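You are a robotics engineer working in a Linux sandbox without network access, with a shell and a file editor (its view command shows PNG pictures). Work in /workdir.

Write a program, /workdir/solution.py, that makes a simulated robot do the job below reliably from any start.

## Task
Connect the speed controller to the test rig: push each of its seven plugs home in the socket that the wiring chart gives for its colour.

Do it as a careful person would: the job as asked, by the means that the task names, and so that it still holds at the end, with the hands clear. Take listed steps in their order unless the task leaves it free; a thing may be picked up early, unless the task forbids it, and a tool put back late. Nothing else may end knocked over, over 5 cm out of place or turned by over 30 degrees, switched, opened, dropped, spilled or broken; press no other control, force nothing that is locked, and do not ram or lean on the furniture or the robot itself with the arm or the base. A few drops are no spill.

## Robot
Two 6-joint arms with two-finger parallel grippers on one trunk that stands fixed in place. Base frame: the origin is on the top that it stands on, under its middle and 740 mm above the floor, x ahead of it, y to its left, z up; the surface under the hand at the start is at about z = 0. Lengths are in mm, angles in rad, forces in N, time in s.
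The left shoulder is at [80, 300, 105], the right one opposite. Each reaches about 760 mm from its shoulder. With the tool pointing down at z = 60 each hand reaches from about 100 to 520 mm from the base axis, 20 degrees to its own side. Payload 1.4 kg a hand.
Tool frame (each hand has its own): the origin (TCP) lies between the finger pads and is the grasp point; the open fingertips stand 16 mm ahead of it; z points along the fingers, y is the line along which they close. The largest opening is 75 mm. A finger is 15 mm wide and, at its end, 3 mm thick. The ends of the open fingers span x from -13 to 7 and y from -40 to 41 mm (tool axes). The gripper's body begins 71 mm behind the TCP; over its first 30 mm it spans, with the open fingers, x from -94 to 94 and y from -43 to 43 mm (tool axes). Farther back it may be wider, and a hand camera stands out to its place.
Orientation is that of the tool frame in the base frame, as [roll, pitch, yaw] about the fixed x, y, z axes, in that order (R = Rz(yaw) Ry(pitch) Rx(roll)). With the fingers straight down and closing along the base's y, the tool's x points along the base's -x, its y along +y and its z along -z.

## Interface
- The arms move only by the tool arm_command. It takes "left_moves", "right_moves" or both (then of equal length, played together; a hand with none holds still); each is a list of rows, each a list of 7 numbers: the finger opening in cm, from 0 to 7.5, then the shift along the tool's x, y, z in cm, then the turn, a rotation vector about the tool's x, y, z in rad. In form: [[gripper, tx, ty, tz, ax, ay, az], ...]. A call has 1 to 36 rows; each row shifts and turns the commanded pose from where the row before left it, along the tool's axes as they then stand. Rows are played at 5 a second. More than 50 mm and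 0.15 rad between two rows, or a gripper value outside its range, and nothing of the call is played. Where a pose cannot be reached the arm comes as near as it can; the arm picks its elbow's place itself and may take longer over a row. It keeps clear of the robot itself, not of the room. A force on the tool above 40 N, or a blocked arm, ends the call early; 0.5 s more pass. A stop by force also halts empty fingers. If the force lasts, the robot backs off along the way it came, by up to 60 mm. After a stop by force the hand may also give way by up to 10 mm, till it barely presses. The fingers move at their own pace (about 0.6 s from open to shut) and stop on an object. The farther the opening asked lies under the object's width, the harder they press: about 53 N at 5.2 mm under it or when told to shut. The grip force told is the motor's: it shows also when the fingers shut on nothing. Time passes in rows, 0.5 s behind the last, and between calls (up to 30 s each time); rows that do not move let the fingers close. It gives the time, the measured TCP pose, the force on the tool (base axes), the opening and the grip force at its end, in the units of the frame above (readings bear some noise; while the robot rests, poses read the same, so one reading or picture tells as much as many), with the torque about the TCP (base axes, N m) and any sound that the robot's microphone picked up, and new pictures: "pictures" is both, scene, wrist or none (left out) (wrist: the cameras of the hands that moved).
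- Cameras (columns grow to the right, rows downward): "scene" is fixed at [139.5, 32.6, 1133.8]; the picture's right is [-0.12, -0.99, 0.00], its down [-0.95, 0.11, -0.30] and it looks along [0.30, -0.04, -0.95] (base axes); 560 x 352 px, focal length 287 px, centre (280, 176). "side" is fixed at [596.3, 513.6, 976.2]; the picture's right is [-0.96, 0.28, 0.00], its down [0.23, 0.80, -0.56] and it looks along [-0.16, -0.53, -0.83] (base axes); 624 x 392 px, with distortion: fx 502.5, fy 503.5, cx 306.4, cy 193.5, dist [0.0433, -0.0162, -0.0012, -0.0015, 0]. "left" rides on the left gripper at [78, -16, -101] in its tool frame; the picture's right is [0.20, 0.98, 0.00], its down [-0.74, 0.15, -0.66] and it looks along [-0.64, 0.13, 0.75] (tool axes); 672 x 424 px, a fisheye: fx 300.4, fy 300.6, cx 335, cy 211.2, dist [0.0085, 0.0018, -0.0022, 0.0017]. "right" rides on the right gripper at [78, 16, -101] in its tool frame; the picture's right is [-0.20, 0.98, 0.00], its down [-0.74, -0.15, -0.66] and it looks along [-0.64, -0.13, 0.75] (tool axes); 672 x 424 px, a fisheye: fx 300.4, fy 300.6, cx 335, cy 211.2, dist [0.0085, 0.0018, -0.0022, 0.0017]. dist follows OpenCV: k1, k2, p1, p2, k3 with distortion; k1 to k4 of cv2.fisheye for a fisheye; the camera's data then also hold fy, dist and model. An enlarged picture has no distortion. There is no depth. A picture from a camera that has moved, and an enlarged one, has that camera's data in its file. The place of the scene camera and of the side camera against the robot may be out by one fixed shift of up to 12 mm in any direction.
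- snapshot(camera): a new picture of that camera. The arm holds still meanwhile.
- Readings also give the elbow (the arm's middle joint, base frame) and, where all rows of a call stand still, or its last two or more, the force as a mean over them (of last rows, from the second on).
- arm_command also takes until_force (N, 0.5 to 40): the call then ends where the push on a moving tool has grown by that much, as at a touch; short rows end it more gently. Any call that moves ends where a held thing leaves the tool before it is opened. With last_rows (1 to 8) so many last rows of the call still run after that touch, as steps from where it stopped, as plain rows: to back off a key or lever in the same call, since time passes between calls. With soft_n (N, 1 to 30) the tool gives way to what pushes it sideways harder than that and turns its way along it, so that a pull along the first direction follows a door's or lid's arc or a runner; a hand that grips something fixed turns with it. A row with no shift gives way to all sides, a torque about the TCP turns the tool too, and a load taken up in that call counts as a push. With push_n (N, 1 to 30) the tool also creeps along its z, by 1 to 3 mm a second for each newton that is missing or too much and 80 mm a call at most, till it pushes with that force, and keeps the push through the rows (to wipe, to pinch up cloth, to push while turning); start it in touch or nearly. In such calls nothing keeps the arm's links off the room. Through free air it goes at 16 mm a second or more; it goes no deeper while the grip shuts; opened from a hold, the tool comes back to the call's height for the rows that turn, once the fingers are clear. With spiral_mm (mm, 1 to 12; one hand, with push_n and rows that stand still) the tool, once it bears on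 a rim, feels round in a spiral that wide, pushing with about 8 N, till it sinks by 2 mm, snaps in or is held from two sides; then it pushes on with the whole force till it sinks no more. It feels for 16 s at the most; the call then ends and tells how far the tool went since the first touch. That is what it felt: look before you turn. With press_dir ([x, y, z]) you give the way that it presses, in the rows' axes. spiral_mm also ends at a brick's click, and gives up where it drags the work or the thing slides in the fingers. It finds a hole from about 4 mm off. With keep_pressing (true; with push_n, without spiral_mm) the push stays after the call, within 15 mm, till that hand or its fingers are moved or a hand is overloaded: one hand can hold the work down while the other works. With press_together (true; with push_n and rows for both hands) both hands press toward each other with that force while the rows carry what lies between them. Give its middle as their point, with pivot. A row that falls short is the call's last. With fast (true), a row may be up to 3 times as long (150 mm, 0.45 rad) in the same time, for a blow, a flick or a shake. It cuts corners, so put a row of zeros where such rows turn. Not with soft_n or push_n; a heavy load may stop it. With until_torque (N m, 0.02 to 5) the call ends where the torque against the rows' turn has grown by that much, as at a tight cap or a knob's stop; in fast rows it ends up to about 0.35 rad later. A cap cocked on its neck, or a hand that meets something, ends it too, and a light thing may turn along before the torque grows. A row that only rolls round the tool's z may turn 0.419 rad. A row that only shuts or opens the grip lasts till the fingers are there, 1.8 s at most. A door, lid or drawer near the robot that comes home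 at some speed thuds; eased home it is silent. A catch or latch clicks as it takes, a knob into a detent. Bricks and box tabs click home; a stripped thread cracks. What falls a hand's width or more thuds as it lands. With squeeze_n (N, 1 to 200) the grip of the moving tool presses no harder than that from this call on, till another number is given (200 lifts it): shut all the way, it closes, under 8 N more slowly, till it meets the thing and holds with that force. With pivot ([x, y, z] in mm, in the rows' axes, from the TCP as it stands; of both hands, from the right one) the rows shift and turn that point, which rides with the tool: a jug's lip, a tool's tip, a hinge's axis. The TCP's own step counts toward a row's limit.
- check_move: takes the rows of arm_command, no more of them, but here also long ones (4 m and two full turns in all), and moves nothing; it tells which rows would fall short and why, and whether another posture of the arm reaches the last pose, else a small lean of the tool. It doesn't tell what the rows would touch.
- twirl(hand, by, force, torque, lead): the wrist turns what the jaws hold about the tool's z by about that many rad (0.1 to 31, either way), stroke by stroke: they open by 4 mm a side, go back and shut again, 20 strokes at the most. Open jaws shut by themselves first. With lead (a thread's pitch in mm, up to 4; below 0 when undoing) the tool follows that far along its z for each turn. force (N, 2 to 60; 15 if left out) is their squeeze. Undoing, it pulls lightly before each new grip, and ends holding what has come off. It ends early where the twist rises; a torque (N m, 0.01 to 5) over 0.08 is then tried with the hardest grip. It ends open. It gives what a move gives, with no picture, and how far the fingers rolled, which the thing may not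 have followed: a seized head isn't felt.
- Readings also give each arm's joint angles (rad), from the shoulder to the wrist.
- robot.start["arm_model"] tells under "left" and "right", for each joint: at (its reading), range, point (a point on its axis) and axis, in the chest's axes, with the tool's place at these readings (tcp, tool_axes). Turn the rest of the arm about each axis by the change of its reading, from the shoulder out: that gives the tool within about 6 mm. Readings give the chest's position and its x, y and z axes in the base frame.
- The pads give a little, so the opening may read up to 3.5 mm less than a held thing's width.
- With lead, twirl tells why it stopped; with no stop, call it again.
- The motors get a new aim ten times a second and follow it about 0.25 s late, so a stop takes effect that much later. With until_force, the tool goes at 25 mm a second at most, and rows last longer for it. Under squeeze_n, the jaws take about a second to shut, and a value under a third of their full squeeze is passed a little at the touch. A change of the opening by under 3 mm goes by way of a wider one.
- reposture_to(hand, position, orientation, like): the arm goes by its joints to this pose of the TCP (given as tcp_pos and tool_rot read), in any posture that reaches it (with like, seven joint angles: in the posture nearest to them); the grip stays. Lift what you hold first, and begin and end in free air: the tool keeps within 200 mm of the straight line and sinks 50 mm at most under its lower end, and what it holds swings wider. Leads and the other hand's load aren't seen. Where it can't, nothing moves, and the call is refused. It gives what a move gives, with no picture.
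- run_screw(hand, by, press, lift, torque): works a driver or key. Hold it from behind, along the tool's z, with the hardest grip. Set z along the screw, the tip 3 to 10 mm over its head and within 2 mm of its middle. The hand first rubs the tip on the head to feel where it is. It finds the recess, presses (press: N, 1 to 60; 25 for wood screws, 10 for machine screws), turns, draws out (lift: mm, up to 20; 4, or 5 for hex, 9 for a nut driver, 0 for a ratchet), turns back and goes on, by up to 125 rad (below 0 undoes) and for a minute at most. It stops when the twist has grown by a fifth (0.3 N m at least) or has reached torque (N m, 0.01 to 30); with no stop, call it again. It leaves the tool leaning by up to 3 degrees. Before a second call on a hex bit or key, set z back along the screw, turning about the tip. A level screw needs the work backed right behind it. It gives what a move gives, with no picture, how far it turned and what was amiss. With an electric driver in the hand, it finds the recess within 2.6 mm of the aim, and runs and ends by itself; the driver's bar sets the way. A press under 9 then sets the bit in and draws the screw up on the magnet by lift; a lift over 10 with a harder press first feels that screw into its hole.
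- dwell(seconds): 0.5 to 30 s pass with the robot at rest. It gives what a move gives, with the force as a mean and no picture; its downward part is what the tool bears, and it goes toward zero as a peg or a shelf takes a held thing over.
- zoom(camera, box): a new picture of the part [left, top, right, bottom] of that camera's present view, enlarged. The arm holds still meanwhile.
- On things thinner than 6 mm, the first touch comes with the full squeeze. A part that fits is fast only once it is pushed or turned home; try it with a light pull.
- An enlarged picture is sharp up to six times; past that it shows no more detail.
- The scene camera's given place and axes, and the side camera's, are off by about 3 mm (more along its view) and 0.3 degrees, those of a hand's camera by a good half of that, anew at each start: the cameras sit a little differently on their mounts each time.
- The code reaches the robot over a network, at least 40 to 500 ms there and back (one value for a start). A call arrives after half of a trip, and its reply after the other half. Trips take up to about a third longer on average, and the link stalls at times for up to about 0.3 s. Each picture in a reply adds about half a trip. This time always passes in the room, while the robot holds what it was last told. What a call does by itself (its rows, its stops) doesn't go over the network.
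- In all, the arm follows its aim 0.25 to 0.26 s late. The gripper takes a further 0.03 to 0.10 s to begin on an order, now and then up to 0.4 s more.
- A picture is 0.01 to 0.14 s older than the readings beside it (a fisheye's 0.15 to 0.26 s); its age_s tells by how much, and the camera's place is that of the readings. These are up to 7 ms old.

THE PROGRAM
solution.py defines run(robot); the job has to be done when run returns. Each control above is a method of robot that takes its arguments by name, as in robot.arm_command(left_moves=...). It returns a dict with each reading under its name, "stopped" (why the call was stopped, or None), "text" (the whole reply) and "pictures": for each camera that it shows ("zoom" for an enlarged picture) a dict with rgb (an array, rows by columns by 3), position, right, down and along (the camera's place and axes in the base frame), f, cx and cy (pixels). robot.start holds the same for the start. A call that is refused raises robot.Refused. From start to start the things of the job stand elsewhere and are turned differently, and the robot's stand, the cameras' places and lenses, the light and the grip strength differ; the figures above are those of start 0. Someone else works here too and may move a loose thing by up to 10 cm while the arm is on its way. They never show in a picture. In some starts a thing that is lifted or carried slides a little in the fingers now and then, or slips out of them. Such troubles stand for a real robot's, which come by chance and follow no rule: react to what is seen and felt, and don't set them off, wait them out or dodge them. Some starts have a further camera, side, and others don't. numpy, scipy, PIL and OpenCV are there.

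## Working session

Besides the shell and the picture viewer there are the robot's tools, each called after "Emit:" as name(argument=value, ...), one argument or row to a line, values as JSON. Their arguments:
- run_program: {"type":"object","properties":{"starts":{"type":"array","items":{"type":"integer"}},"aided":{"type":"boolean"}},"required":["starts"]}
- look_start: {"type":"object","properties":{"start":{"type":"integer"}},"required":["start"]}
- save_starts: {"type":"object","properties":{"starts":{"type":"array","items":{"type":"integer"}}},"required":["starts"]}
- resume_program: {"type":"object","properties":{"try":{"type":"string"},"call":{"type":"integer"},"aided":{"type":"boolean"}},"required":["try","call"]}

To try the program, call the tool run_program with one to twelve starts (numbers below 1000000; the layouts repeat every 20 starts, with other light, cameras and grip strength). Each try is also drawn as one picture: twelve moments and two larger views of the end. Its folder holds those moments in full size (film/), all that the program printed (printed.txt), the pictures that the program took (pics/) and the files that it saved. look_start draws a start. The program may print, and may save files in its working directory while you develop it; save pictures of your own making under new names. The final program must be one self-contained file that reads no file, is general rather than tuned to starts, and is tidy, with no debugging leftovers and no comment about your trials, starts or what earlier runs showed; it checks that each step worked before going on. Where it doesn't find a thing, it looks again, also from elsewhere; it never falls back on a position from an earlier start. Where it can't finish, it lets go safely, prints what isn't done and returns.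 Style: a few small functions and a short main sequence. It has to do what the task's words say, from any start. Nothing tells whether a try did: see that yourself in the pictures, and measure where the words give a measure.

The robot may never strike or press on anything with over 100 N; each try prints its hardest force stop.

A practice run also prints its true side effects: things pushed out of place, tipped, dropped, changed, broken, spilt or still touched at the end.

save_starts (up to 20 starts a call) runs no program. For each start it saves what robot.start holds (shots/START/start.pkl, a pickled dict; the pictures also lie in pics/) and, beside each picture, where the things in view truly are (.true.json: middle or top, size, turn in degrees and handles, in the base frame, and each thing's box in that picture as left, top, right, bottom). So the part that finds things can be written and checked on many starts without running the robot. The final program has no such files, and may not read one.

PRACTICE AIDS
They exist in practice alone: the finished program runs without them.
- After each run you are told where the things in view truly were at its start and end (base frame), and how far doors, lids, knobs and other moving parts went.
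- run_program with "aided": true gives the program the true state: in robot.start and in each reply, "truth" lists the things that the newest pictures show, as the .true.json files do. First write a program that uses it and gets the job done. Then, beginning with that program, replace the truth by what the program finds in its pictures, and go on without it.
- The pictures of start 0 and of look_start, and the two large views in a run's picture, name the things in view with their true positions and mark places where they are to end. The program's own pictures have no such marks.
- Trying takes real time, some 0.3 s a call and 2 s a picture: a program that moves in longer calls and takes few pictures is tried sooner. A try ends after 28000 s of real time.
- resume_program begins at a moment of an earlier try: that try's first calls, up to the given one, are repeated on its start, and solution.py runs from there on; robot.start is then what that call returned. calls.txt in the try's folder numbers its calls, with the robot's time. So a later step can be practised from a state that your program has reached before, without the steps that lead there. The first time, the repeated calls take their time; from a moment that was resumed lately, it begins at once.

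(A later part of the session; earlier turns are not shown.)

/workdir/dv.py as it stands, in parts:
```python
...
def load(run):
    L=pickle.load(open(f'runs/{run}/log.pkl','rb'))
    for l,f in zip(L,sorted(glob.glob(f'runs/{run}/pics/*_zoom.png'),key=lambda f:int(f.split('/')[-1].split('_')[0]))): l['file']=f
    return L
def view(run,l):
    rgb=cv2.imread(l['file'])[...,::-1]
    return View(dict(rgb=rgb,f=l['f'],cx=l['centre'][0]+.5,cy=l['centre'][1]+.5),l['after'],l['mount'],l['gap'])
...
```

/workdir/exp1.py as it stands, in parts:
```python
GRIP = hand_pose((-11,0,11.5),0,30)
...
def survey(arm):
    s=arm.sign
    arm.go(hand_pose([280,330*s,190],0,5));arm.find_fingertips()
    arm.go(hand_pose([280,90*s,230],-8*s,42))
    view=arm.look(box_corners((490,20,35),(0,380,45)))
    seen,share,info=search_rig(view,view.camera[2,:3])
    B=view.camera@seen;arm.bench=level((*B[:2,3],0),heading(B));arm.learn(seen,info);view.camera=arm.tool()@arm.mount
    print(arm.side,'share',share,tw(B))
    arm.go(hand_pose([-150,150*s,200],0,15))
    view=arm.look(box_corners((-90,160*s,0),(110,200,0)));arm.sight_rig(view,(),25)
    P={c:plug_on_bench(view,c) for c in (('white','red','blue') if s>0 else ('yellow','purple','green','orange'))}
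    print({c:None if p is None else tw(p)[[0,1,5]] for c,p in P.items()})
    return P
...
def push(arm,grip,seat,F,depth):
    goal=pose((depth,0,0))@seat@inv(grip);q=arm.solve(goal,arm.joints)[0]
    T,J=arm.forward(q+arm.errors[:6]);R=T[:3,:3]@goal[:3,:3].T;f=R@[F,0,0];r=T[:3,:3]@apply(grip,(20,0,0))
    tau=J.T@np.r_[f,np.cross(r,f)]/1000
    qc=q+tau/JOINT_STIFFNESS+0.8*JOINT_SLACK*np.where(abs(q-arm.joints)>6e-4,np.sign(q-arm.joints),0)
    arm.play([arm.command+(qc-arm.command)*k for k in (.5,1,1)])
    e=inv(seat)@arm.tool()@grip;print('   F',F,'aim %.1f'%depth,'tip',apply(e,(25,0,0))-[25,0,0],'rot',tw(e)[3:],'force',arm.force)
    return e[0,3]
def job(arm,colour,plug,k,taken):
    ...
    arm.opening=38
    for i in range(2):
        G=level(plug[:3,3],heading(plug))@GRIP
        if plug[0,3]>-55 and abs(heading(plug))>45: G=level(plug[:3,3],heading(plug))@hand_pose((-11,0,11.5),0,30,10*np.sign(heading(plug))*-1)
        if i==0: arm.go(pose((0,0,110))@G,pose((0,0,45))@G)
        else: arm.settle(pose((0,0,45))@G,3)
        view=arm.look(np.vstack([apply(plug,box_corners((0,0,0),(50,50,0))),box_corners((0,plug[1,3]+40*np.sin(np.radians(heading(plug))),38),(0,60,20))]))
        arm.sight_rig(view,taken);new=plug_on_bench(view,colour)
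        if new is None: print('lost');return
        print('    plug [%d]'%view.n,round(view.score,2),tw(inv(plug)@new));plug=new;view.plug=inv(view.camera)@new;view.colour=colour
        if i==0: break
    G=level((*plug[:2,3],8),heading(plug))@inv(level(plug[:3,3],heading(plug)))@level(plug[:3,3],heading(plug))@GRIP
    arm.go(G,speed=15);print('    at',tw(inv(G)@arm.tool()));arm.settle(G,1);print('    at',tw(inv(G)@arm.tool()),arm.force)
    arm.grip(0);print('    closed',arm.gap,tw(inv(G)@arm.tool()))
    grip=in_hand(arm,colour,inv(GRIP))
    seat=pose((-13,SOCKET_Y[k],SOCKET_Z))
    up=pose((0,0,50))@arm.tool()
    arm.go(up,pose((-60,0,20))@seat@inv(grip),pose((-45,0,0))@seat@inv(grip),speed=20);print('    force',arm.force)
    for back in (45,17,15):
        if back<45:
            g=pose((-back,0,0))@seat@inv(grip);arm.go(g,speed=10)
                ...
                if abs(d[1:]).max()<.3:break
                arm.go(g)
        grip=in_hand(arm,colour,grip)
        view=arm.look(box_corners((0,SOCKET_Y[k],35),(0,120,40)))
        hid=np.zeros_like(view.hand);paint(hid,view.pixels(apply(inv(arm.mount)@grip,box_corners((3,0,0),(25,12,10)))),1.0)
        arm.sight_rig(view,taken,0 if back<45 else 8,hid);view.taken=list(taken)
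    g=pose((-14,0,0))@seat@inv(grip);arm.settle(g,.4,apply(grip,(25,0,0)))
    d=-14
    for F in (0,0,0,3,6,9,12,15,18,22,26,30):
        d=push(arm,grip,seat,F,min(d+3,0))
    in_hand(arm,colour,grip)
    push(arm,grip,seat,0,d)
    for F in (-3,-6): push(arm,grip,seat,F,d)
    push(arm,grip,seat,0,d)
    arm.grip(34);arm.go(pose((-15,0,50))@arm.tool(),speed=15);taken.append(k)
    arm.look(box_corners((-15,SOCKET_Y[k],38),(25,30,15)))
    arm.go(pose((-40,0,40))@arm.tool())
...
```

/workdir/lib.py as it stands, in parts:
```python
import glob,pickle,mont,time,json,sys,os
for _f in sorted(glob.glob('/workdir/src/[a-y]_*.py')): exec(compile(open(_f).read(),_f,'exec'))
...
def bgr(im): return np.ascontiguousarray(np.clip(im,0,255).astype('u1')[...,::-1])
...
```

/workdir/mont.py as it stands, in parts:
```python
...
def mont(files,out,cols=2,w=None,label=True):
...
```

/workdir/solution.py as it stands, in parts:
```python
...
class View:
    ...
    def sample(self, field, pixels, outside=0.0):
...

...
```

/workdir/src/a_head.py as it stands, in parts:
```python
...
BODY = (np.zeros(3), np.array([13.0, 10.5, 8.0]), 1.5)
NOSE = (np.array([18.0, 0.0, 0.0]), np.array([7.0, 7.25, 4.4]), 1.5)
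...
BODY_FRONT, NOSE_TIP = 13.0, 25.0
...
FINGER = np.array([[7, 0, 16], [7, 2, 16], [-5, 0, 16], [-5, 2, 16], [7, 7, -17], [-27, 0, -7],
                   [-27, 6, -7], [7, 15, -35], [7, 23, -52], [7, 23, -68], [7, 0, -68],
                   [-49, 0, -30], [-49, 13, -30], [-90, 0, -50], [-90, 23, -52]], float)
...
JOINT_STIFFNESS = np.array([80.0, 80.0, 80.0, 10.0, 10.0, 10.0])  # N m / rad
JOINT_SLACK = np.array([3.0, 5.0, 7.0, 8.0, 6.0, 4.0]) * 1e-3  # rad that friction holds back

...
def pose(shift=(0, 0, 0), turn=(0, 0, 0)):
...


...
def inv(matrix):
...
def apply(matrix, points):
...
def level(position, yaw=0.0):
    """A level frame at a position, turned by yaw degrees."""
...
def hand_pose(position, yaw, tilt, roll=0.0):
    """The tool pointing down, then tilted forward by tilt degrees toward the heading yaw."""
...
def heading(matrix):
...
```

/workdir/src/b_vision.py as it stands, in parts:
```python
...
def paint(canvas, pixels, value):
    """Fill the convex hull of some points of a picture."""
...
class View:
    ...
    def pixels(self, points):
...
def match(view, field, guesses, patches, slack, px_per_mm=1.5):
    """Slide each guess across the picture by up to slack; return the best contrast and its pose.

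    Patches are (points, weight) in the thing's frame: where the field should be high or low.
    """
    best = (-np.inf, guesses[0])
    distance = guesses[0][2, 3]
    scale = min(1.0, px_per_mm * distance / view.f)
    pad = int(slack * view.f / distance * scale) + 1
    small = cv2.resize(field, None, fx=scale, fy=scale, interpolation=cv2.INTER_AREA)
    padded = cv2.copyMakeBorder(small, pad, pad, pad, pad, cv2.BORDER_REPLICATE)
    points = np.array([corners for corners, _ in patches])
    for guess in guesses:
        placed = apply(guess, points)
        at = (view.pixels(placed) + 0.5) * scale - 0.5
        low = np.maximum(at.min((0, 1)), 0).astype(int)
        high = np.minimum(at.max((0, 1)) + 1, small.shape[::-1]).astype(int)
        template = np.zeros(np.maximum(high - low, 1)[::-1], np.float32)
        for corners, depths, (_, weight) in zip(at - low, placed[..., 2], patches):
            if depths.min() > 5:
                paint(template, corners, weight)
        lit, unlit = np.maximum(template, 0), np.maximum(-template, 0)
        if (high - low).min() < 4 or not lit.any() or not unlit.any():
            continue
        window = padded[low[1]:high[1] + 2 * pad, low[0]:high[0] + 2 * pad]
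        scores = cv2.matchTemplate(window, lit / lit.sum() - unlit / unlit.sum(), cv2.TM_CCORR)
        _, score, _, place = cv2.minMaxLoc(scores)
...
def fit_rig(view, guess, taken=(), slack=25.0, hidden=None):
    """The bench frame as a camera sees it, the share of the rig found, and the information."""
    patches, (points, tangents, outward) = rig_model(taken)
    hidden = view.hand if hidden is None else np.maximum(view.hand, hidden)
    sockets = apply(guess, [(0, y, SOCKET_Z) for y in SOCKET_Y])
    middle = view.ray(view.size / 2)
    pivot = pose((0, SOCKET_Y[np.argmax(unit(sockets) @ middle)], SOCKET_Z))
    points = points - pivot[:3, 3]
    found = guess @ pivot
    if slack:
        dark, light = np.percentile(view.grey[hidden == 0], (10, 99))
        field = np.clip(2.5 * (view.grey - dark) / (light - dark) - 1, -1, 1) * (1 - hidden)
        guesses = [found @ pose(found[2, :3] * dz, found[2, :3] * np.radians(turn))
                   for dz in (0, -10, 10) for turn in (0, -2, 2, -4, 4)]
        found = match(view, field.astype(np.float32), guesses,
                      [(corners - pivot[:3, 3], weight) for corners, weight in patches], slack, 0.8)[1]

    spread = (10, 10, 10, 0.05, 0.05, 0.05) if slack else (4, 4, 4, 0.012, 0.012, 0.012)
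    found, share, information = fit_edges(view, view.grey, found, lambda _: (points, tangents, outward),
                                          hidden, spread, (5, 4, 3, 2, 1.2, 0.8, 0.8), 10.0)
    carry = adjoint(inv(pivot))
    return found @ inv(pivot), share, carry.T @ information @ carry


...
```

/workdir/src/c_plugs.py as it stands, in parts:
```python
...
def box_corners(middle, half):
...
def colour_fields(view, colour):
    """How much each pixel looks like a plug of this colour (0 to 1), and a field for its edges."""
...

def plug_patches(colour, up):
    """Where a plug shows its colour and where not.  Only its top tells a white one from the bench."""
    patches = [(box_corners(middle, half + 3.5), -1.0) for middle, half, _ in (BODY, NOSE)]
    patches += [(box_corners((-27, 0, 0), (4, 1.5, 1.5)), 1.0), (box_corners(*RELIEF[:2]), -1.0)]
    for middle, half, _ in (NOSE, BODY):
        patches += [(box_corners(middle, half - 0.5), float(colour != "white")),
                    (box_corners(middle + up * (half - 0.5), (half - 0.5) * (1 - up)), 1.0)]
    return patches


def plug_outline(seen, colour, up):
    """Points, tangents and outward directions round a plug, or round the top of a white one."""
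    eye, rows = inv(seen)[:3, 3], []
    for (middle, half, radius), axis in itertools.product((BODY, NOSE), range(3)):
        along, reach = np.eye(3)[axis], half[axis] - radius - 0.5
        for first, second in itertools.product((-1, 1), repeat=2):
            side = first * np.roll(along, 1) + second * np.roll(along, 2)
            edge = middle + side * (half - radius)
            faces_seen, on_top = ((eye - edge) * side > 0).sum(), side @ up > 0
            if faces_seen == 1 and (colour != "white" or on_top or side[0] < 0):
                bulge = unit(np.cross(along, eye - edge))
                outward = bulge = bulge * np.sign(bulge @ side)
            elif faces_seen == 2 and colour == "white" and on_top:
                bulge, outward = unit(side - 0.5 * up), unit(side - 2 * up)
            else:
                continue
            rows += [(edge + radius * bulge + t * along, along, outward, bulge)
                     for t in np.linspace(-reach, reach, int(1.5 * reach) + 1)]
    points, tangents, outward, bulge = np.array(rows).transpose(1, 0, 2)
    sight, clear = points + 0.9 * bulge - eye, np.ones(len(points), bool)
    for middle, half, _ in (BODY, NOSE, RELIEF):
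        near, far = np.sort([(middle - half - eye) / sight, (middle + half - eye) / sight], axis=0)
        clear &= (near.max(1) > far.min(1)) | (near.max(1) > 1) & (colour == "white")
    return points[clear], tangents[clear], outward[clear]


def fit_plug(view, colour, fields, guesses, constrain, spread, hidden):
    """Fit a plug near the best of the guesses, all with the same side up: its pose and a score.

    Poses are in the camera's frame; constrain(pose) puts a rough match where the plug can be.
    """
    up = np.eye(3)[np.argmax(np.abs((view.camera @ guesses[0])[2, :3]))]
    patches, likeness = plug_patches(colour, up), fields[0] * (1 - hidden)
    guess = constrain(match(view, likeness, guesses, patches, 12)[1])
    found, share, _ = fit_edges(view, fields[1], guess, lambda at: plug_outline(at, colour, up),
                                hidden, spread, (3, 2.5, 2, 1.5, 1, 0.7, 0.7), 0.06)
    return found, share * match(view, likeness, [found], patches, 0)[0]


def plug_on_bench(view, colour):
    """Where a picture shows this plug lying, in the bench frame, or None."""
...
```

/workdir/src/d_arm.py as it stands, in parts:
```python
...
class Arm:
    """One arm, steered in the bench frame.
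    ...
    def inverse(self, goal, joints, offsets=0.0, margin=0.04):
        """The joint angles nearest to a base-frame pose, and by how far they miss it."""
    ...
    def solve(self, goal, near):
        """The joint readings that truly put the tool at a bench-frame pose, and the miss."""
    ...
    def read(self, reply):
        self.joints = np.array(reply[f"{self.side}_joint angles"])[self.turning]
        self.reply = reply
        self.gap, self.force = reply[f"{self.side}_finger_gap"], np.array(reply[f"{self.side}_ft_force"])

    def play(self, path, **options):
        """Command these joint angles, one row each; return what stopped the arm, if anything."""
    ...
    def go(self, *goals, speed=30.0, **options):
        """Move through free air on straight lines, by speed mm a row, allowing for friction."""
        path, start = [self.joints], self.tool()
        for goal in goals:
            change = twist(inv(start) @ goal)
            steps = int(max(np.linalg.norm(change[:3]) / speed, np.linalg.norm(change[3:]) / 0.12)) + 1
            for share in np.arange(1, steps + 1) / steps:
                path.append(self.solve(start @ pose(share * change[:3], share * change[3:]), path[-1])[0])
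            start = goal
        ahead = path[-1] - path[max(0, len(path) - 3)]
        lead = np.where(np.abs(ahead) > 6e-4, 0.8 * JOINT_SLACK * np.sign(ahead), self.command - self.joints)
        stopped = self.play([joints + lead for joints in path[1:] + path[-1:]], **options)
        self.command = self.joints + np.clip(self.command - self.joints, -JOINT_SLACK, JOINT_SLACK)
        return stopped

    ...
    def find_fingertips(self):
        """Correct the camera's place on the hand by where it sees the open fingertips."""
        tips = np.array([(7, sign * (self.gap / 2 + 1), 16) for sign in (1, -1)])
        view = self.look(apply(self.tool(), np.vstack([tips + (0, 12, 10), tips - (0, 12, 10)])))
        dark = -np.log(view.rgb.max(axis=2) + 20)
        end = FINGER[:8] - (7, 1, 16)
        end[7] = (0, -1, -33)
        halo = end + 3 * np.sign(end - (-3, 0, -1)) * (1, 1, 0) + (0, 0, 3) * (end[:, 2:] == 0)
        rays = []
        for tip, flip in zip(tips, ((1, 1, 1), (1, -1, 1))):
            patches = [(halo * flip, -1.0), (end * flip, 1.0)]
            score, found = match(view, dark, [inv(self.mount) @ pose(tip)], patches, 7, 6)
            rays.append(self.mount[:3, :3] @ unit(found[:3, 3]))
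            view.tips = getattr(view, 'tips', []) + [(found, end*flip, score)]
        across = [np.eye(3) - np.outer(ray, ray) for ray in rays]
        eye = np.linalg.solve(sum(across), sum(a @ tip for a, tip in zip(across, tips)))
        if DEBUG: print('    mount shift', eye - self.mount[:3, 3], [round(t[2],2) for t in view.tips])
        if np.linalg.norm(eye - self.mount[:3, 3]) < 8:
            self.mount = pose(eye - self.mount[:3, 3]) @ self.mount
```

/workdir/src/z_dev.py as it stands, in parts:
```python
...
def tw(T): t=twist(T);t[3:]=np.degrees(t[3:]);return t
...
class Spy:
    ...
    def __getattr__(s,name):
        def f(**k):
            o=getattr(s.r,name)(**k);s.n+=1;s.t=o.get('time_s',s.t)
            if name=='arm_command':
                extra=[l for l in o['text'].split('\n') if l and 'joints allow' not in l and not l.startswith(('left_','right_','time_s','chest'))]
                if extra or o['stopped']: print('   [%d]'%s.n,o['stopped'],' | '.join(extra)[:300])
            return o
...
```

```bash
cd /workdir && python - <<'EOF'
s=open('src/d_arm.py').read()
s=s.replace('''        self.joints = np.array(reply[f"{self.side}_joint angles"])[self.turning]
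        self.reply = reply
''','''        tool = pose(reply[f"{self.side}_tcp_pos"],
                    Rotation.from_euler("xyz", reply[f"{self.side}_tool_rot"]).as_rotvec())
        self.joints = self.inverse(tool, np.array(reply[f"{self.side}_joint angles"])[self.turning], margin=-1)[0]
''')
s=s.replace("0.8 * JOINT_SLACK * np.sign(ahead)","0.5 * JOINT_SLACK * np.sign(ahead)")
s=s.replace("np.clip(self.command - self.joints, -JOINT_SLACK, JOINT_SLACK)","np.clip(self.command - self.joints, -1.3 * JOINT_SLACK, 1.3 * JOINT_SLACK)")
a=s.index("        end = FINGER[:8]");b=s.index("        rays = []")
s=s[:a]+'''        end = np.array([(x, y, z) for x, y, z in FINGER[:4] - (7, 1, 16)] + [(0, -1, -9), (0, 2.2, -9), (-20, -1, -9), (-20, 2.2, -9)])
        halo = end + 2 * np.sign(end - (-3, 0, -1)) * (1, 1, 0) + (0, 0, 2) * (end[:, 2:] == 0)
'''+s[b:]
open('src/d_arm.py','w').write(s)
s=open('src/a_head.py').read()
s=s.replace("[3.0, 5.0, 7.0, 8.0, 6.0, 4.0]","[3.0, 4.0, 3.0, 4.0, 4.0, 4.0]")
open('src/a_head.py','w').write(s)

s=open('src/c_plugs.py').read()
a=s.index("def plug_patches");b=s.index("def plug_outline")
s=s[:a]+'''def plug_patches(colour, up):
    """Where a plug shows its colour and where not.  Only its top tells a white one from the bench."""
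    halo = [(box_corners(middle, half + 3.5), -1.0) for middle, half, _ in (BODY, NOSE)]
    tail = [(box_corners((-17, 0, 0), (3, 2.3, 2.3)), -4.0), (box_corners((-26, 0, 0), (3, 1.3, 1.3)), 1.0)]
    nose, body = ([(box_corners(middle, half - 0.5), float(colour != "white")),
                   (box_corners(middle + up * (half - 0.5), (half - 0.5) * (1 - up)), 1.0)]
                  for middle, half, _ in (NOSE, BODY))
    from_behind, from_ahead = halo + nose + body + tail, halo + tail[::-1] + nose + body
    return lambda seen: from_behind if inv(seen)[0, 3] < -BODY_FRONT else from_ahead


'''+s[b:]
open('src/c_plugs.py','w').write(s)
s=open('src/b_vision.py').read()
s=s.replace('''    Patches are (points, weight) in the thing's frame: where the field should be high or low.''','''    patches(pose) gives (corners, weight) in the thing's frame, in the order in which they cover
    each other: where the field should be high or low.''')
s=s.replace('''    points = np.array([corners for corners, _ in patches])
    for guess in guesses:
        placed = apply(guess, points)
''','''    for guess in guesses:
        points, weights = zip(*patches(guess))
        placed = apply(guess, points)
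''')
s=s.replace("for corners, depths, (_, weight) in zip(at - low, placed[..., 2], patches):","for corners, depths, weight in zip(at - low, placed[..., 2], weights):")
s=s.replace('''        found = match(view, field.astype(np.float32), guesses,
                      [(corners - pivot[:3, 3], weight) for corners, weight in patches], slack, 0.8)[1]''','''        patches = [(corners - pivot[:3, 3], weight) for corners, weight in patches]
        found = match(view, field.astype(np.float32), guesses, lambda _: patches, slack, 0.8)[1]''')
open('src/b_vision.py','w').write(s)
s=open('src/d_arm.py').read()
s=s.replace("pose(tip)], patches, 7, 6)","pose(tip)], lambda _: patches, 7, 6)")
open('src/d_arm.py','w').write(s)
s=open('exp1.py').read()
s=s.replace("hand_pose([280,330*s,190],0,5)","hand_pose([250,310*s,130],0,0)").replace("+0.8*JOINT_SLACK","+0.5*JOINT_SLACK").replace("(0,0,0,3,6,9,12,15,18,22,26,30)","(0,0,0,2,4,6,8,10,12,14,16,18)")
s=s.replace("    arm.play([arm.command+(qc-arm.command)*k for k in (.5,1,1)])","    n=2+int(abs(qc-arm.command).max()/.06);arm.play([arm.command+(qc-arm.command)*min(1,k/n) for k in range(1,n+2)])")
s=s.replace("        if new is None: print('lost');return","        if new is None or abs(tw(inv(plug)@new)[5])>40: print('lost');return")
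s=s.replace("    G=level((*plug[:2,3],8),heading(plug))@inv(level(plug[:3,3],heading(plug)))@level(plug[:3,3],heading(plug))@GRIP\n","    G=level((*plug[:2,3],8),heading(plug))@hand_pose((-11,0,11.5),0,30,-10*np.sign(heading(plug))*(plug[0,3]>-55 and abs(heading(plug))>45))\n")
open('exp1.py','w').write(s)
EOF
cat > t1.py <<'EOF'
from dv import *
import lib
run='007_start2';L=load(run)
v=view(run,L[3]);lib.DEBUG=True;print(tw(plug_on_bench(v,'white')))
s=pickle.load(open('shots/0/start.pkl','rb'))
class R: start=s
a=Arm(R,'right')
for g in (hand_pose([250,-310,130],0,0),hand_pose([250,-310,110],0,0)): print(a.solve(g,a.joints))
for r in (10,-10): print(r,apply(hand_pose((0,0,0),90,30,r),(0,0,-100)))
EOF
python t1.py;  cat src/[a-y]_*.py exp1.py src/z_dev.py > solution.py
```

```text
    white 1.25 [-72.68 242.76   7.9 ] 0 0.71
[-72.68 242.76   7.9   -0.67   0.43 171.91]
(array([-0.04, -0.14,  1.94,  1.35,  1.57, -0.04]), np.float64(0.007041478111446947))
(array([-0.04, -0.14,  2.02,  1.27,  1.57, -0.04]), np.float64(2.4097795133606775e-06))
10 [ 15.04 -50.    85.29]
-10 [-15.04 -50.    85.29]
```

```bash
cd /workdir && cat > t1.py <<'EOF'
from dv import *
import lib
run='007_start2';L=load(run)
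v=view(run,L[3]);F=colour_fields(v,'white');up=np.eye(3)[2];P=plug_patches('white',up);ims=[]
for yaw in (-8,-12,0,168,172):
    g=inv(v.camera)@level((-72.7,242.8,8),yaw);print(yaw,match(v,F[0],[g],P,12)[0],inv(g)[:3,3])
    if yaw in(-8,172):
        T=np.zeros_like(v.grey)
        for c,w in P(g):paint(T,v.pixels(apply(g,c)),w)
        ims.append(bgr(np.dstack([T*60+128,F[0]*190,F[0]*190]))[200:460,170:430])
mont.mont(ims,'v/a.png',2,500)
EOF
python t1.py
```

```text
-8 1.0325697660446167 [-131.14  -14.56  100.2 ]
-12 0.9465683698654175 [-129.8   -23.67  100.2 ]
0 0.8933121562004089 [-131.89    3.83  100.2 ]
168 1.0307772159576416 [129.8   23.67 100.2 ]
172 1.044223666191101 [131.14  14.56 100.2 ]
```

```bash
cd /workdir && python - <<'EOF'
s=open('src/c_plugs.py').read()
s=s.replace('''    guess = constrain(match(view, likeness, guesses, patches, 12)[1])
''','''    guess = constrain(match(view, likeness, guesses, patches, 12)[1])
    spine = np.outer([1, -1], np.arange(14, 23))[..., None] * (1, 0, 0) + 3 * up
    nose, tail = view.sample(view.rgb.max(axis=2) + 255 * hidden, view.pixels(apply(guess, spine)), 255).min(1)
    reversed_guesses = [other for other in guesses if other[:3, 0] @ guess[:3, 0] < -0.8]
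    if nose < 0.6 * tail and reversed_guesses:  # the black sleeve belongs at the tail
        guess = constrain(match(view, likeness, reversed_guesses, patches, 12)[1])
''')
open('src/c_plugs.py','w').write(s)
EOF
cat > t1.py <<'EOF'
from dv import *
import lib
run='007_start2';L=load(run)
v=view(run,L[3]);lib.DEBUG=True;print(tw(plug_on_bench(v,'white')))
EOF
python t1.py;  cat src/[a-y]_*.py exp1.py src/z_dev.py > solution.py
```

```text
    white 1.25 [-72.27 242.64   7.55] 0 0.95
[-72.27 242.64   7.55  -0.5   -0.29  -8.  ]
```

Emit:
run_program(
  starts=[0,2],
)

```text
start 0: the program ran to its end; ended at 382 s after 295 calls; force stops 0; side effects: none; picture: runs/010_start0/film.png
truly, at the start (base frame, mm): green loom lead middle [304.0, -110.0, 4.0]; green loom plug middle [338.0, -46.0, 8.0], turned 3.0 degrees; purple loom lead middle [333.0, -127.0, 4.0]; purple loom plug middle [435.0, -69.0, 8.0], turned 1.0 degrees; yellow loom lead middle [260.0, -160.0, 4.0]; yellow loom plug middle [373.0, -212.0, 8.0], turned -86.0 degrees; orange loom lead middle [255.0, -187.0, 4.0]; orange loom plug middle [388.0, -254.0, 8.0], turned -92.0 degrees; blue loom lead middle [311.0, 144.0, 4.0]; blue loom plug middle [342.0, 63.0, 8.0], turned 180.0 degrees; red loom lead middle [298.0, 185.0, 4.0]; red loom plug middle [378.0, 117.0, 8.0], turned -178.0 degrees; white loom lead middle [272.0, 217.0, 4.0]; white loom plug middle [417.0, 267.0, 8.0], turned -87.0 degrees; scrap tray middle [335.0, 480.0, 13.0], turned -93.0 degrees; brass thumb nut middle [285.0, 662.0, 110.0], turned -90.0 degrees
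truly, at the end (base frame, mm): green loom lead middle [360.0, -84.0, 13.0]; green loom plug middle [482.0, -55.0, 37.0], turned -90.0 degrees; purple loom lead middle [337.0, -156.0, 12.0]; purple loom plug middle [482.0, -205.0, 38.0], turned -90.0 degrees; yellow loom lead middle [330.0, -125.0, 18.0]; yellow loom plug middle [482.0, -130.0, 38.0], turned -90.0 degrees; orange loom lead middle [255.0, -187.0, 4.0]; orange loom plug middle [388.0, -254.0, 8.0], turned -92.0 degrees; blue loom lead middle [346.0, 151.0, 12.0]; blue loom plug middle [482.0, 170.0, 38.0], turned -89.0 degrees; red loom lead middle [370.0, 110.0, 16.0]; red loom plug middle [483.0, 20.0, 38.0], turned -91.0 degrees; white loom lead middle [313.0, 205.0, 14.0]; white loom plug middle [482.0, 245.0, 39.0], turned -90.0 degrees; scrap tray middle [335.0, 480.0, 13.0], turned -93.0 degrees; brass thumb nut middle [285.0, 662.0, 110.0], turned -90.0 degrees
 0.3]
   [267] None stops so far: 6
    in hand [269] 0.38 [-0.3  0.1  0.  -0.2  1.2  0.1] gap 20.3
    rig share 0.88 moved [-0.2  0.1 -0.3  0.1  0.2  0.1]
   [270] None stops so far: 6
   [271] None stops so far: 6
   [272] None stops so far: 6
   [273] None stops so far: 6
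   [274] None stops so far: 6
   F 0 aim -11.0 tip [-11.7  -0.9   0.4] rot [-0.1 -0.2 -0.1] force [-1.1 -0.4  0.6]
   [275] None stops so far: 6
   F 0 aim -8.7 tip [-10.   -0.5   0.1] rot [-0.2 -0.   0. ] force [-0.5  0.2 -1. ]
   [276] None stops so far: 6
   F 0 aim -7.0 tip [-9.4 -0.7 -1. ] rot [-0.3  0.3 -0. ] force [-1.1 -0.5 -1.2]
   [277] None stops so far: 6
   F 2 aim -6.4 tip [-7.2 -1.2 -1. ] rot [-0.3  0.4 -0.1] force [-3.7 -0.8 -0.4]
   [278] None stops so far: 6
   F 4 aim -4.2 tip [-4.5 -1.8 -0.4] rot [-0.1  0.1 -0.1] force [-5.  -1.9 -2.3]
   [279] None stops so far: 6
   F 6 aim -1.5 tip [-2.4 -2.1 -0.1] rot [-0.3  0.2 -0.3] force [-7.7 -1.1 -1.7]
   [280] None stops so far: 6
   F 8 aim 0.0 tip [-1.1 -2.7 -0.1] rot [-0.4  0.  -0.2] force [-12.2  -2.1  -1.5]
   [281] None stops so far: 6
   F 10 aim 0.0 tip [ 0.  -2.6  0.2] rot [-0.4 -0.1 -0.3] force [-8.4  0.4  2.5]
   [282] None stops so far: 6
   F 12 aim 0.0 tip [ 0.8 -3.2  0.7] rot [-0.5 -0.2 -0.4] force [-12.3  -0.3  -0.2]
   [283] None heard: snap | stops so far: 6
   F 14 aim 0.0 tip [ 5.  -3.6  1.5] rot [-0.2 -1.1 -0.7] force [-12.4  -0.2  -0.4]
   [284] None stops so far: 6
   F 16 aim 0.0 tip [ 5.5 -4.   1.7] rot [-0.2 -1.1 -1. ] force [-15.7  -1.4  -1.2]
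   [285] stopped in row 3 (right hand): the arm was blocked; the commanded pose is now the measured one stops so far: 7 | stopped in row 3 (right hand): the arm was blocked; the commanded pose is now the measured one
   F 18 aim 0.0 tip [ 0.8 -0.8 -0.7] rot [ 0.2  0.3 -0.2] force [-0.2  0.4 -0.6]
    in hand [287] 0.25 [ 0.3 -0.  -0.5 -0.1  2.5  0.1] gap 20.2
   [287] None stops so far: 7
   F 0 aim 0.8 tip [ 0.2  0.7 -0.6] rot [-0.  -0.1  0.1] force [ 0.8  1.1 -1.3]
   [288] None stops so far: 7
   F -3 aim 0.8 tip [-1.   1.7 -1. ] rot [-0.2  0.3  0.2] force [ 1.7  0.3 -1.9]
   [289] None stops so far: 7
   F -6 aim 0.8 tip [-2.6  2.7 -1.9] rot [-0.   0.5  0.3] force [ 4.8  0.8 -0.3]
   [290] None stops so far: 7
   F 0 aim 0.8 tip [ 1.1 -1.1 -0.4] rot [-0.1 -0.4 -0.2] force [-1.5 -0.4 -2.3]
   [291] None stops so far: 7
   [292] None stops so far: 7
   [294] None stops so far: 7
   [295] None stops so far: 7
cpu 28 s, robot 382 s, calls 295, pictures 66

start 2: the program ran to its end; ended at 363 s after 298 calls; force stops 2, the hardest at 40 N; side effects: none; picture: runs/010_start2/film.png
truly, at the start (base frame, mm): green loom lead middle [326.0, -43.0, 4.0]; green loom plug middle [371.0, 41.0, 8.0], turned -3.0 degrees; purple loom lead middle [337.0, -98.0, 4.0]; purple loom plug middle [441.0, -76.0, 8.0], turned 0.0 degrees; yellow loom lead middle [297.0, -112.0, 4.0]; yellow loom plug middle [429.0, -180.0, 8.0], turned -85.0 degrees; orange loom lead middle [281.0, -142.0, 4.0]; orange loom plug middle [426.0, -225.0, 8.0], turned -85.0 degrees; blue loom lead middle [308.0, 205.0, 4.0]; blue loom plug middle [355.0, 140.0, 8.0], turned -179.0 degrees; red loom lead middle [317.0, 240.0, 4.0]; red loom plug middle [409.0, 184.0,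 8.0], turned -180.0 degrees; white loom lead middle [276.0, 268.0, 4.0]; white loom plug middle [423.0, 311.0, 8.0], turned -98.0 degrees; scrap tray middle [335.0, 530.0, 13.0], turned -93.0 degrees; brass thumb nut middle [285.0, 712.0, 110.0], turned -90.0 degrees
truly, at the end (base frame, mm): green loom lead middle [360.0, -33.0, 14.0]; green loom plug middle [482.0, -5.0, 38.0], turned -89.0 degrees; purple loom lead middle [377.0, -64.0, 8.0]; purple loom plug middle [466.0, -124.0, 8.0], turned 162.0 degrees; yellow loom lead middle [351.0, -49.0, 8.0]; yellow loom plug middle [461.0, -48.0, 11.0], turned -23.0 degrees; orange loom lead middle [281.0, -142.0, 4.0]; orange loom plug middle [426.0, -225.0, 8.0], turned -85.0 degrees; blue loom lead middle [346.0, 201.0, 12.0]; blue loom plug middle [482.0, 220.0, 38.0], turned -90.0 degrees; red loom lead middle [370.0, 161.0, 18.0]; red loom plug middle [482.0, 70.0, 38.0], turned -92.0 degrees; white loom lead middle [305.0, 257.0, 4.0]; white loom plug middle [470.0, 291.0, 8.0], turned -94.0 degrees; scrap tray middle [335.0, 530.0, 13.0], turned -93.0 degrees; brass thumb nut middle [285.0, 712.0, 110.0], turned -90.0 degrees
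r: 11, the hardest at 40 N
   [277] None stops so far: 11, the hardest at 40 N
   F 0 aim -11.0 tip [-10.5  -0.4  -0. ] rot [-0.  -0.2  0. ] force [-0.3 -1.3  0.5]
   [278] None stops so far: 11, the hardest at 40 N
   F 0 aim -7.5 tip [-9.1 -0.7 -0.7] rot [-0.2  0.2  0.1] force [-1.3 -0.3 -0.3]
   [279] None stops so far: 11, the hardest at 40 N
   F 0 aim -6.1 tip [-8.8 -0.8 -0.7] rot [-0.4  0.5  0.2] force [-1.8 -1.4  0.2]
   [280] None stops so far: 11, the hardest at 40 N
   F 2 aim -5.8 tip [-6.9 -1.1 -0.1] rot [-0.2  0.3  0.1] force [-1.8  0.7  1.2]
   [281] None stops so far: 11, the hardest at 40 N
   F 4 aim -3.9 tip [-3.4 -1.4  0.1] rot [-0.2 -0.   0.2] force [-3.9  0.4  0.6]
   [282] None stops so far: 11, the hardest at 40 N
   F 6 aim -0.4 tip [-1.9 -1.9  0.2] rot [-0.3  0.   0.2] force [-9.3 -1.2  0.2]
   [283] None stops so far: 11, the hardest at 40 N
   F 8 aim 0.0 tip [-0.5 -2.4  0.4] rot [-0.6  0.2  0.1] force [-8.7 -0.8  0.3]
   [284] None stops so far: 11, the hardest at 40 N
   F 10 aim 0.0 tip [ 0.  -3.   0.6] rot [-0.6  0.  -0.1] force [-10.6  -2.1   0. ]
   [285] None heard: snap | stops so far: 11, the hardest at 40 N
   F 12 aim 0.0 tip [ 4.7 -3.5  1.3] rot [-0.4 -0.8 -0.4] force [-12.1  -2.    0.3]
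   [286] None stops so far: 11, the hardest at 40 N
   F 14 aim 0.0 tip [ 5.4 -3.9  1.7] rot [-0.3 -1.1 -0.4] force [-11.3   0.5   0.3]
   [287] None stops so far: 11, the hardest at 40 N
   F 16 aim 0.0 tip [ 5.9 -4.4  1.7] rot [-0.3 -1.1 -0.5] force [-16.6  -1.9  -0.8]
   [288] None stops so far: 11, the hardest at 40 N
   F 18 aim 0.0 tip [ 6.7 -5.   2.1] rot [-0.5 -1.2 -0.6] force [-18.4  -2.3   0.6]
    in hand [290] 0.31 [-0.1  0.1 -0.2 -0.   1.9  0.1] gap 20.1
   [290] None stops so far: 11, the hardest at 40 N
   F 0 aim 6.7 tip [ 1.  -0.9 -0.9] rot [-0.8  1.   0.3] force [-4.  -0.9  0.2]
   [291] None stops so far: 11, the hardest at 40 N
   F -3 aim 6.7 tip [-0.6  0.5 -1.3] rot [-0.4  1.3  0.7] force [-2.2 -2.   0.2]
   [292] None stops so far: 11, the hardest at 40 N
   F -6 aim 6.7 tip [-3.4  3.5 -1.7] rot [-0.3  1.8  0.9] force [2.1 1.  2.1]
   [293] None stops so far: 11, the hardest at 40 N
   F 0 aim 6.7 tip [ 0.8 -0.7 -0.5] rot [-0.6  1.1  0.4] force [-1.1  0.2  2.4]
   [294] None stops so far: 11, the hardest at 40 N
   [295] None stops so far: 11, the hardest at 40 N
   [297] None stops so far: 11, the hardest at 40 N
   [298] None stops so far: 11, the hardest at 40 N
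cpu 29 s, robot 363 s, calls 298, pictures 66
```

```bash
cd /workdir && sed -i "s/if l and 'joints allow' not in l and/if l and 'joints allow' not in l and 'stops so far' not in l and not l.startswith('stopped') and/" src/z_dev.py; grep -v "None stops so far" runs/010_start2/printed.txt | cut -c1-130 | sed 's/the commanded pose.*//' | awk '/^== /{n++} n<=2||n==4' | head -150
```

```text
    mount shift [-1.1  0.9  1.6] [0.73, 0.27]
left share 1.0 [491.8  59.8   4.4  -0.7  -0.4  -1.1]
    rig share 1.00 moved [-4.6 -2.6 -2.1 -0.1  0.6 -0.3]
    white 1.3 [-72.7 242.9   7.8] 0 1.03
    red 1.0 [-80.5 119.7   8.2] 0 0.88
    blue 1.0 [-134.3   75.5    7.9] 0 0.9
{'white': array([-72.7, 242.9,  -8. ]), 'red': array([-80.5, 119.7, -88.9]), 'blue': array([-134.3,   75.5,  -88.2])}
== white
    rig share 0.99 moved [ 0.2 -1.5  0.3  0.4  0.   0. ]
    white 1.27 [-72.2 242.7   7.5] 0 0.97
    plug [10] 0.97 [ 0.6 -0.1 -0.3 -0.2 -0.5 -0.1]
    at [-0.5  0.6  0.8  0.1 -0.5  0.2]
    at [ 0.8  0.1  0.6 -0.1  0.1  0.3] [-1.1  0.  -1. ]
    closed 20.2 [ 0.7  0.3  0.5 -0.1  0.   0.2]
    in hand [14] 0.07 [ 1.3  0.3  0.6 -0.1  0.6  0. ] gap 20.2
    force [-2.  -0.4 -0.1]
    in hand [16] 0.07 [ 5.6 -0.3 12.7 -0.  -3.   0. ] gap 20.2
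    rig share 0.97 moved [-0.4 -0.2  0.1  0.3  0.2  0.1]
    tip [-0.1 -0.2 -1. ] [ 0.1 -0.2  0. ]
    tip [0.8 0.7 0.1] [ 0.1 -0.2  0.1]
    tip [ 0.7 -0.7  0.3] [ 0.1  0.2 -0.3]
    in hand [22] 0.09 [ 2.2  0.   7.8  0.   4.5 -0. ] gap 20.2
    rig share 0.95 moved [ 0.1 -0.7  0.5  0.1  0.1  0.1]
    tip [-1.4 -0.4 -1.4] [ 0.   0.5 -0.1]
    tip [-2.1  0.2 -1.5] [0.2 0.3 0.3]
    tip [-1.4  0.3 -1.1] [0.2 0.2 0.1]
    in hand [28] 0.06 [ 2.7 -0.3  5.  -0.  -2.4 -0. ] gap 20.2
    rig share 0.68 moved [-0.4  0.1  0.1  0.2  0.  -0. ]
   F 0 aim -11.0 tip [-12.9   0.4  -1.8] rot [0.2 0.1 0. ] force [-0.6 -0.3  0.2]
   F 0 aim -9.9 tip [-9.5  0.3 -1.1] rot [-0.2 -0.   0. ] force [-0.9 -0.8 -0.7]
   F 0 aim -6.5 tip [-6.4 -0.2 -1. ] rot [-0.2 -0.1 -0.1] force [-0.6 -1.3 -0.5]
   F 2 aim -3.4 tip [ 0.1 -0.2  1.7] rot [-0.1 -0.7 -0.2] force [-0.3  0.1  0.5]
   F 4 aim 0.0 tip [ 0.6 -0.6  0.7] rot [-0.2 -0.2  0. ] force [-5.6 -0.4  0.8]
   F 6 aim 0.0 tip [0.9 0.1 1.2] rot [-0.1 -0.2 -0.2] force [-6.4 -0.8  0.5]
   F 8 aim 0.0 tip [ 1.3 -0.2  1.6] rot [-0.2 -0.4  0. ] force [-7.   0.2 -0.7]
   F 10 aim 0.0 tip [ 1.9 -1.4  1.4] rot [-0.2 -0.4 -0.3] force [-12.2   0.    0.2]
   F 12 aim 0.0 tip [2.4 0.8 1.9] rot [-0.3 -0.6  0.1] force [-11.8   0.   -0.7]
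   F 14 aim 0.0 tip [ 2.7 -1.   2. ] rot [ 0.  -0.5 -0. ] force [-13.7   1.    0.2]
   [43] stopped in row 3 (left hand): the arm was blocked; 
   F 16 aim 0.0 tip [-9.   0.  -4.7] rot [-0.3  2.6 -0.2] force [0.6 0.2 0.1]
   [44] stopped in row 10 (left hand): the arm was blocked; 
   F 18 aim -6.0 tip [-11.   -0.9  -5.2] rot [-0.3  1.6 -0.2] force [-1.1  0.1 -0.3]
    in hand [46] 0.04 [-0.9  0.2 -2.8  0.1  1.5 -0. ] gap 20.2
   F 0 aim -11.0 tip [-1.   0.4  2.4] rot [-0.1 -2.3 -0. ] force [ 0.4 -0.2  0. ]
   F -3 aim -11.0 tip [-15.1   0.1  -4.7] rot [0.2 0.5 0.1] force [ 0.  -0.4 -1.3]
   F -6 aim -11.0 tip [-20.8   1.3  -7.3] rot [ 0.3  2.5 -0.2] force [0.  0.4 1.4]
   F 0 aim -11.0 tip [-1.  -0.3  5.2] rot [ 0.  -2.6 -0.1] force [-0.7  0.  -0.6]
== red
    rig share 0.98 moved [ 2.9  1.6 -1.7 -0.2  0.5 -0.2]
    red 1.0 [-80.6 119.    8.1] 0 0.7
    red 1.0 [-80.7 121.3  10.5] 2 0.24
    red 0.73 [-80.5 118.8   8. ] 0 0.71
    plug [56] 0.71 [ 0.9 -0.1 -0.2 -0.5  0.3 -1.1]
    at [-0.5 -0.2 -0.  -0.2  0.1 -0. ]
    at [-0.5 -0.2 -0.  -0.2  0.1 -0. ] [-0.3  0.3 -0.1]
    closed 20.0 [-1.7 -0.6  0.4 -0.   0.1  0.3]
    in hand [59] 0.47 [-1.8 -0.   0.1 -0.1  1.1  0.2] gap 20.0
    force [-0.9  0.1  0.2]
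    in hand [61] 0.42 [ 0.3  0.2 -0.4  0.  -0.5 -0. ] gap 20.0
    rig share 1.00 moved [ 0.8 -0.8 -0.1  0.   0.1  0.2]
    tip [1.  0.2 2.2] [ 0.1 -0.4 -0.3]
    tip [0.2 0.4 1.4] [ 0.1 -0.   0.1]
    tip [-0.1  0.4  0.8] [ 0.1 -0.   0.1]
    in hand [67] 0.44 [-0.4 -0.1  0.2 -0.  -0.2 -0.1] gap 20.0
    rig share 0.99 moved [-0.1  0.4  0.1 -0.  -0.  -0. ]
    tip [-0.9 -0.2 -0.5] [ 0.1 -0.2 -0.1]
    tip [ 1.  -1.3  2.6] [ 0.  -0.4 -0. ]
    tip [ 1.  -1.3  0.9] [-0.1 -0.1 -0.1]
    in hand [73] 0.46 [ 0.6  0.  -0.3  0.  -0.4 -0.1] gap 20.0
    rig share 0.98 moved [ 0.3 -0.7 -0.   0.   0.1  0.1]
   F 0 aim -11.0 tip [-12.4   0.3   0.9] rot [-0.1  0.3  0.1] force [-1.   0.6 -0.4]
   F 0 aim -9.4 tip [-10.    0.6  -0. ] rot [ 0.   0.1 -0. ] force [-0.1  0.5 -0.6]
   F 0 aim -7.0 tip [-9.4  0.5 -0.8] rot [ 0.1  0.5 -0.1] force [-1.1  0.2 -1. ]
   F 2 aim -6.4 tip [-7.1  1.2 -0.2] rot [ 0.2  0.2 -0.1] force [-3.4  0.1 -0.1]
   F 4 aim -4.1 tip [-4.1  0.8 -0.1] rot [0.1 0.  0.3] force [-4.9  1.3 -0.7]
   F 6 aim -1.1 tip [-2.6  1.4  0.1] rot [ 0.2  0.2 -0.2] force [-9.5  2.2 -2.2]
   F 8 aim 0.0 tip [-1.4  1.7  0.6] rot [0.2 0.3 0.1] force [-8.   0.  -0.9]
   F 10 aim 0.0 tip [-0.7  2.   0.5] rot [0.2 0.1 0.1] force [-11.9   0.5  -0.1]
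   [86] None heard: snap | stops so far: 2
   F 12 aim 0.0 tip [4.  2.1 1.1] rot [ 0.1 -0.9  0.4] force [-11.2   1.1   0. ]
   F 14 aim 0.0 tip [4.8 2.3 1.4] rot [ 0.3 -0.6  0.5] force [-12.3   1.4  -1. ]
   [88] stopped in row 3 (left hand): the arm was blocked; 
   F 16 aim 0.0 tip [ 0.2  0.6 -0.6] rot [ 0.   0.5 -0. ] force [-0.2 -0.5  0.1]
   [89] stopped in row 9 (left hand): the arm was blocked; 
   F 18 aim 0.0 tip [ 0.4  0.6 -0.5] rot [-0.7  0.5 -0.3] force [ 1.4 -1.3 -0.2]
    in hand [91] 0.27 [-0.5 -0.1 -0.3 -0.2  4.1 -0.1] gap 20.0
   F 0 aim 0.4 tip [ 0.2 -0.2 -0.2] rot [ 0.  -0.1  0.1] force [ 0.2 -0.3  0.1]
   F -3 aim 0.4 tip [-1.2 -1.4 -0.6] rot [-0.  -0.3 -0.2] force [ 4.  -2.7  0.7]
   F -6 aim 0.4 tip [-3.  -2.2 -1.6] rot [-0.   0.4 -0.3] force [ 4.7 -0.2 -0.6]
   F 0 aim 0.4 tip [ 0.5  0.3 -0.3] rot [ 0.2 -0.2  0.1] force [-3.5  2.4 -2.1]
== purple
    rig share 0.74 moved [ 1.1 -1.2 -1.  -0.3  0.5  0.3]
    purple 0.81 [ -49.1 -151.     7.6] 0 0.54
    purple 0.81 [ -49.5 -154.7   10.4] 2 0.19
    purple 0.47 [ -49.  -150.7    7.4] 0 0.57
    purple 0.47 [ -49.7 -150.3   10.4] 2 0.13
    plug [153] 0.57 [ 1.5  0.5 -0.5 -0.2  0.8 -1.4]
    at [-1.8  1.  -2.5  0.2  0.2  0.1]
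    at [-1.2  0.6 -2.1 -0.2 -0.   0.2] [-1.8 -1.6  5.2]
    closed 20.4 [-2.1 -0.3 -2.3 -0.1 -0.5 -0. ]
    in hand [160] 0.24 [ 0.5  0.3 -2.5  0.1  2.3  0.1] gap 20.4
    force [-1.  -0.4 -0.6]
    in hand [162] 0.25 [ 0.4 -0.1 -0.7  0.1 -0.7 -0.1] gap 20.3
    rig share 0.94 moved [ 0.3  1.4 -0.4 -0.   0.1  0.2]
    tip [-0.  -1.  -1.9] [ 0.1 -0.  -0.1]
    tip [-0.1 -0.4 -0.9] [0.1 0.  0.1]
    tip [1.3 0.3 0.1] [0.1 0.  0.1]
    in hand [168] 0.28 [-0.5  0.1  0.3  0.2  1.1 -0.2] gap 20.3
    rig share 0.95 moved [-0.2 -0.1  0.3 -0.  -0.   0.1]
    tip [ 1.6  0.5 -0.9] [0.1 0.2 0.2]
    tip [-1.  -0.9 -3.3] [-0.1  0.4  0.2]
    tip [-1.  -0.7 -2.3] [-0.2  0.4 -0.1]
    in hand [174] 0.31 [-0.2 -0.1  0.   0.2  0.2 -0.3] gap 20.3
    rig share 0.95 moved [ 0.1 -0.8  0.6 -0.1  0.   0.1]
   F 0 aim -11.0 tip [-11.7  -0.9   1.4] rot [-0.1 -0.1  0.1] force [ 0.1 -0.4 -0.9]
   F 0 aim -8.7 tip [-10.5  -0.6   0.3] rot [-0.2  0.2  0.1] force [-1.4  0.  -0.7]
   F 0 aim -7.5 tip [-10.   -0.5  -0.8] rot [-0.3  0.4  0.1] force [-0.6 -0.4 -0.4]
   F 2 aim -7.0 tip [-8.4 -1.4 -0.4] rot [-0.2  0.4 -0.1] force [-2.1 -1.3 -1.1]
   F 4 aim -5.4 tip [-6.  -2.4 -0. ] rot [-0.5  0.  -0.2] force [-4.9 -0.8  0. ]
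   F 6 aim -3.0 tip [-3.4 -2.7  0.5] rot [-0.3 -0.2 -0.2] force [-5.2  0.8  0.3]
   F 8 aim -0.4 tip [-1.9 -3.1  0.8] rot [-0.7 -0.1 -0.2] force [-8.1  0.4  1. ]
   F 10 aim 0.0 tip [-0.7 -3.2  1.4] rot [-0.5 -0.2 -0.4] force [-9.4  1.6  2.1]
   F 12 aim 0.0 tip [ 0.  -3.8  1.6] rot [-0.5 -0.2 -0.5] force [-12.8  -0.9  -1.1]
   [188] stopped in row 3 (right hand): the arm was blocked; 
   F 14 aim 0.0 tip [-1.3 -1.6 -0.4] rot [-0.1  0.1 -0.1] force [ 0.6  1.1 -1.5]
   [189] stopped in row 8 (right hand): the arm was blocked; 
   F 16 aim 0.0 tip [ 0.1 -1.4 -0.3] rot [-0.1  0.1 -0.1] force [ 0.9  0.  -1.5]
   [190] stopped in row 9 (right hand): the arm was blocked; 
   F 18 aim 0.0 tip [ 0.4 -1.4 -0.1] rot [ 0.1 -0.1 -0.2] force [ 1.4  0.5 -1.3]
    in hand [192] 0.20 [ 0.3 -0.2 -0.3  0.1  0.2 -0.1] gap 19.7
   F 0 aim 0.4 tip [ 0.3 -0.6  0. ] rot [-0.1 -0.2 -0.1] force [0.1 0.2 0.2]
   F -3 aim 0.4 tip [-0.5  0.6 -0.5] rot [-0.1 -0.1  0.3] force [3.  0.7 1.1]
   F -6 aim 0.4 tip [-2.   0.7 -1.8] rot [-0.1  0.7  0.2] force [4.5 1.3 0.3]
   F 0 aim 0.4 tip [ 0.5 -1.5 -0. ] rot [-0.2 -0.2  0.1] force [-0.9 -0.1  0. ]
```

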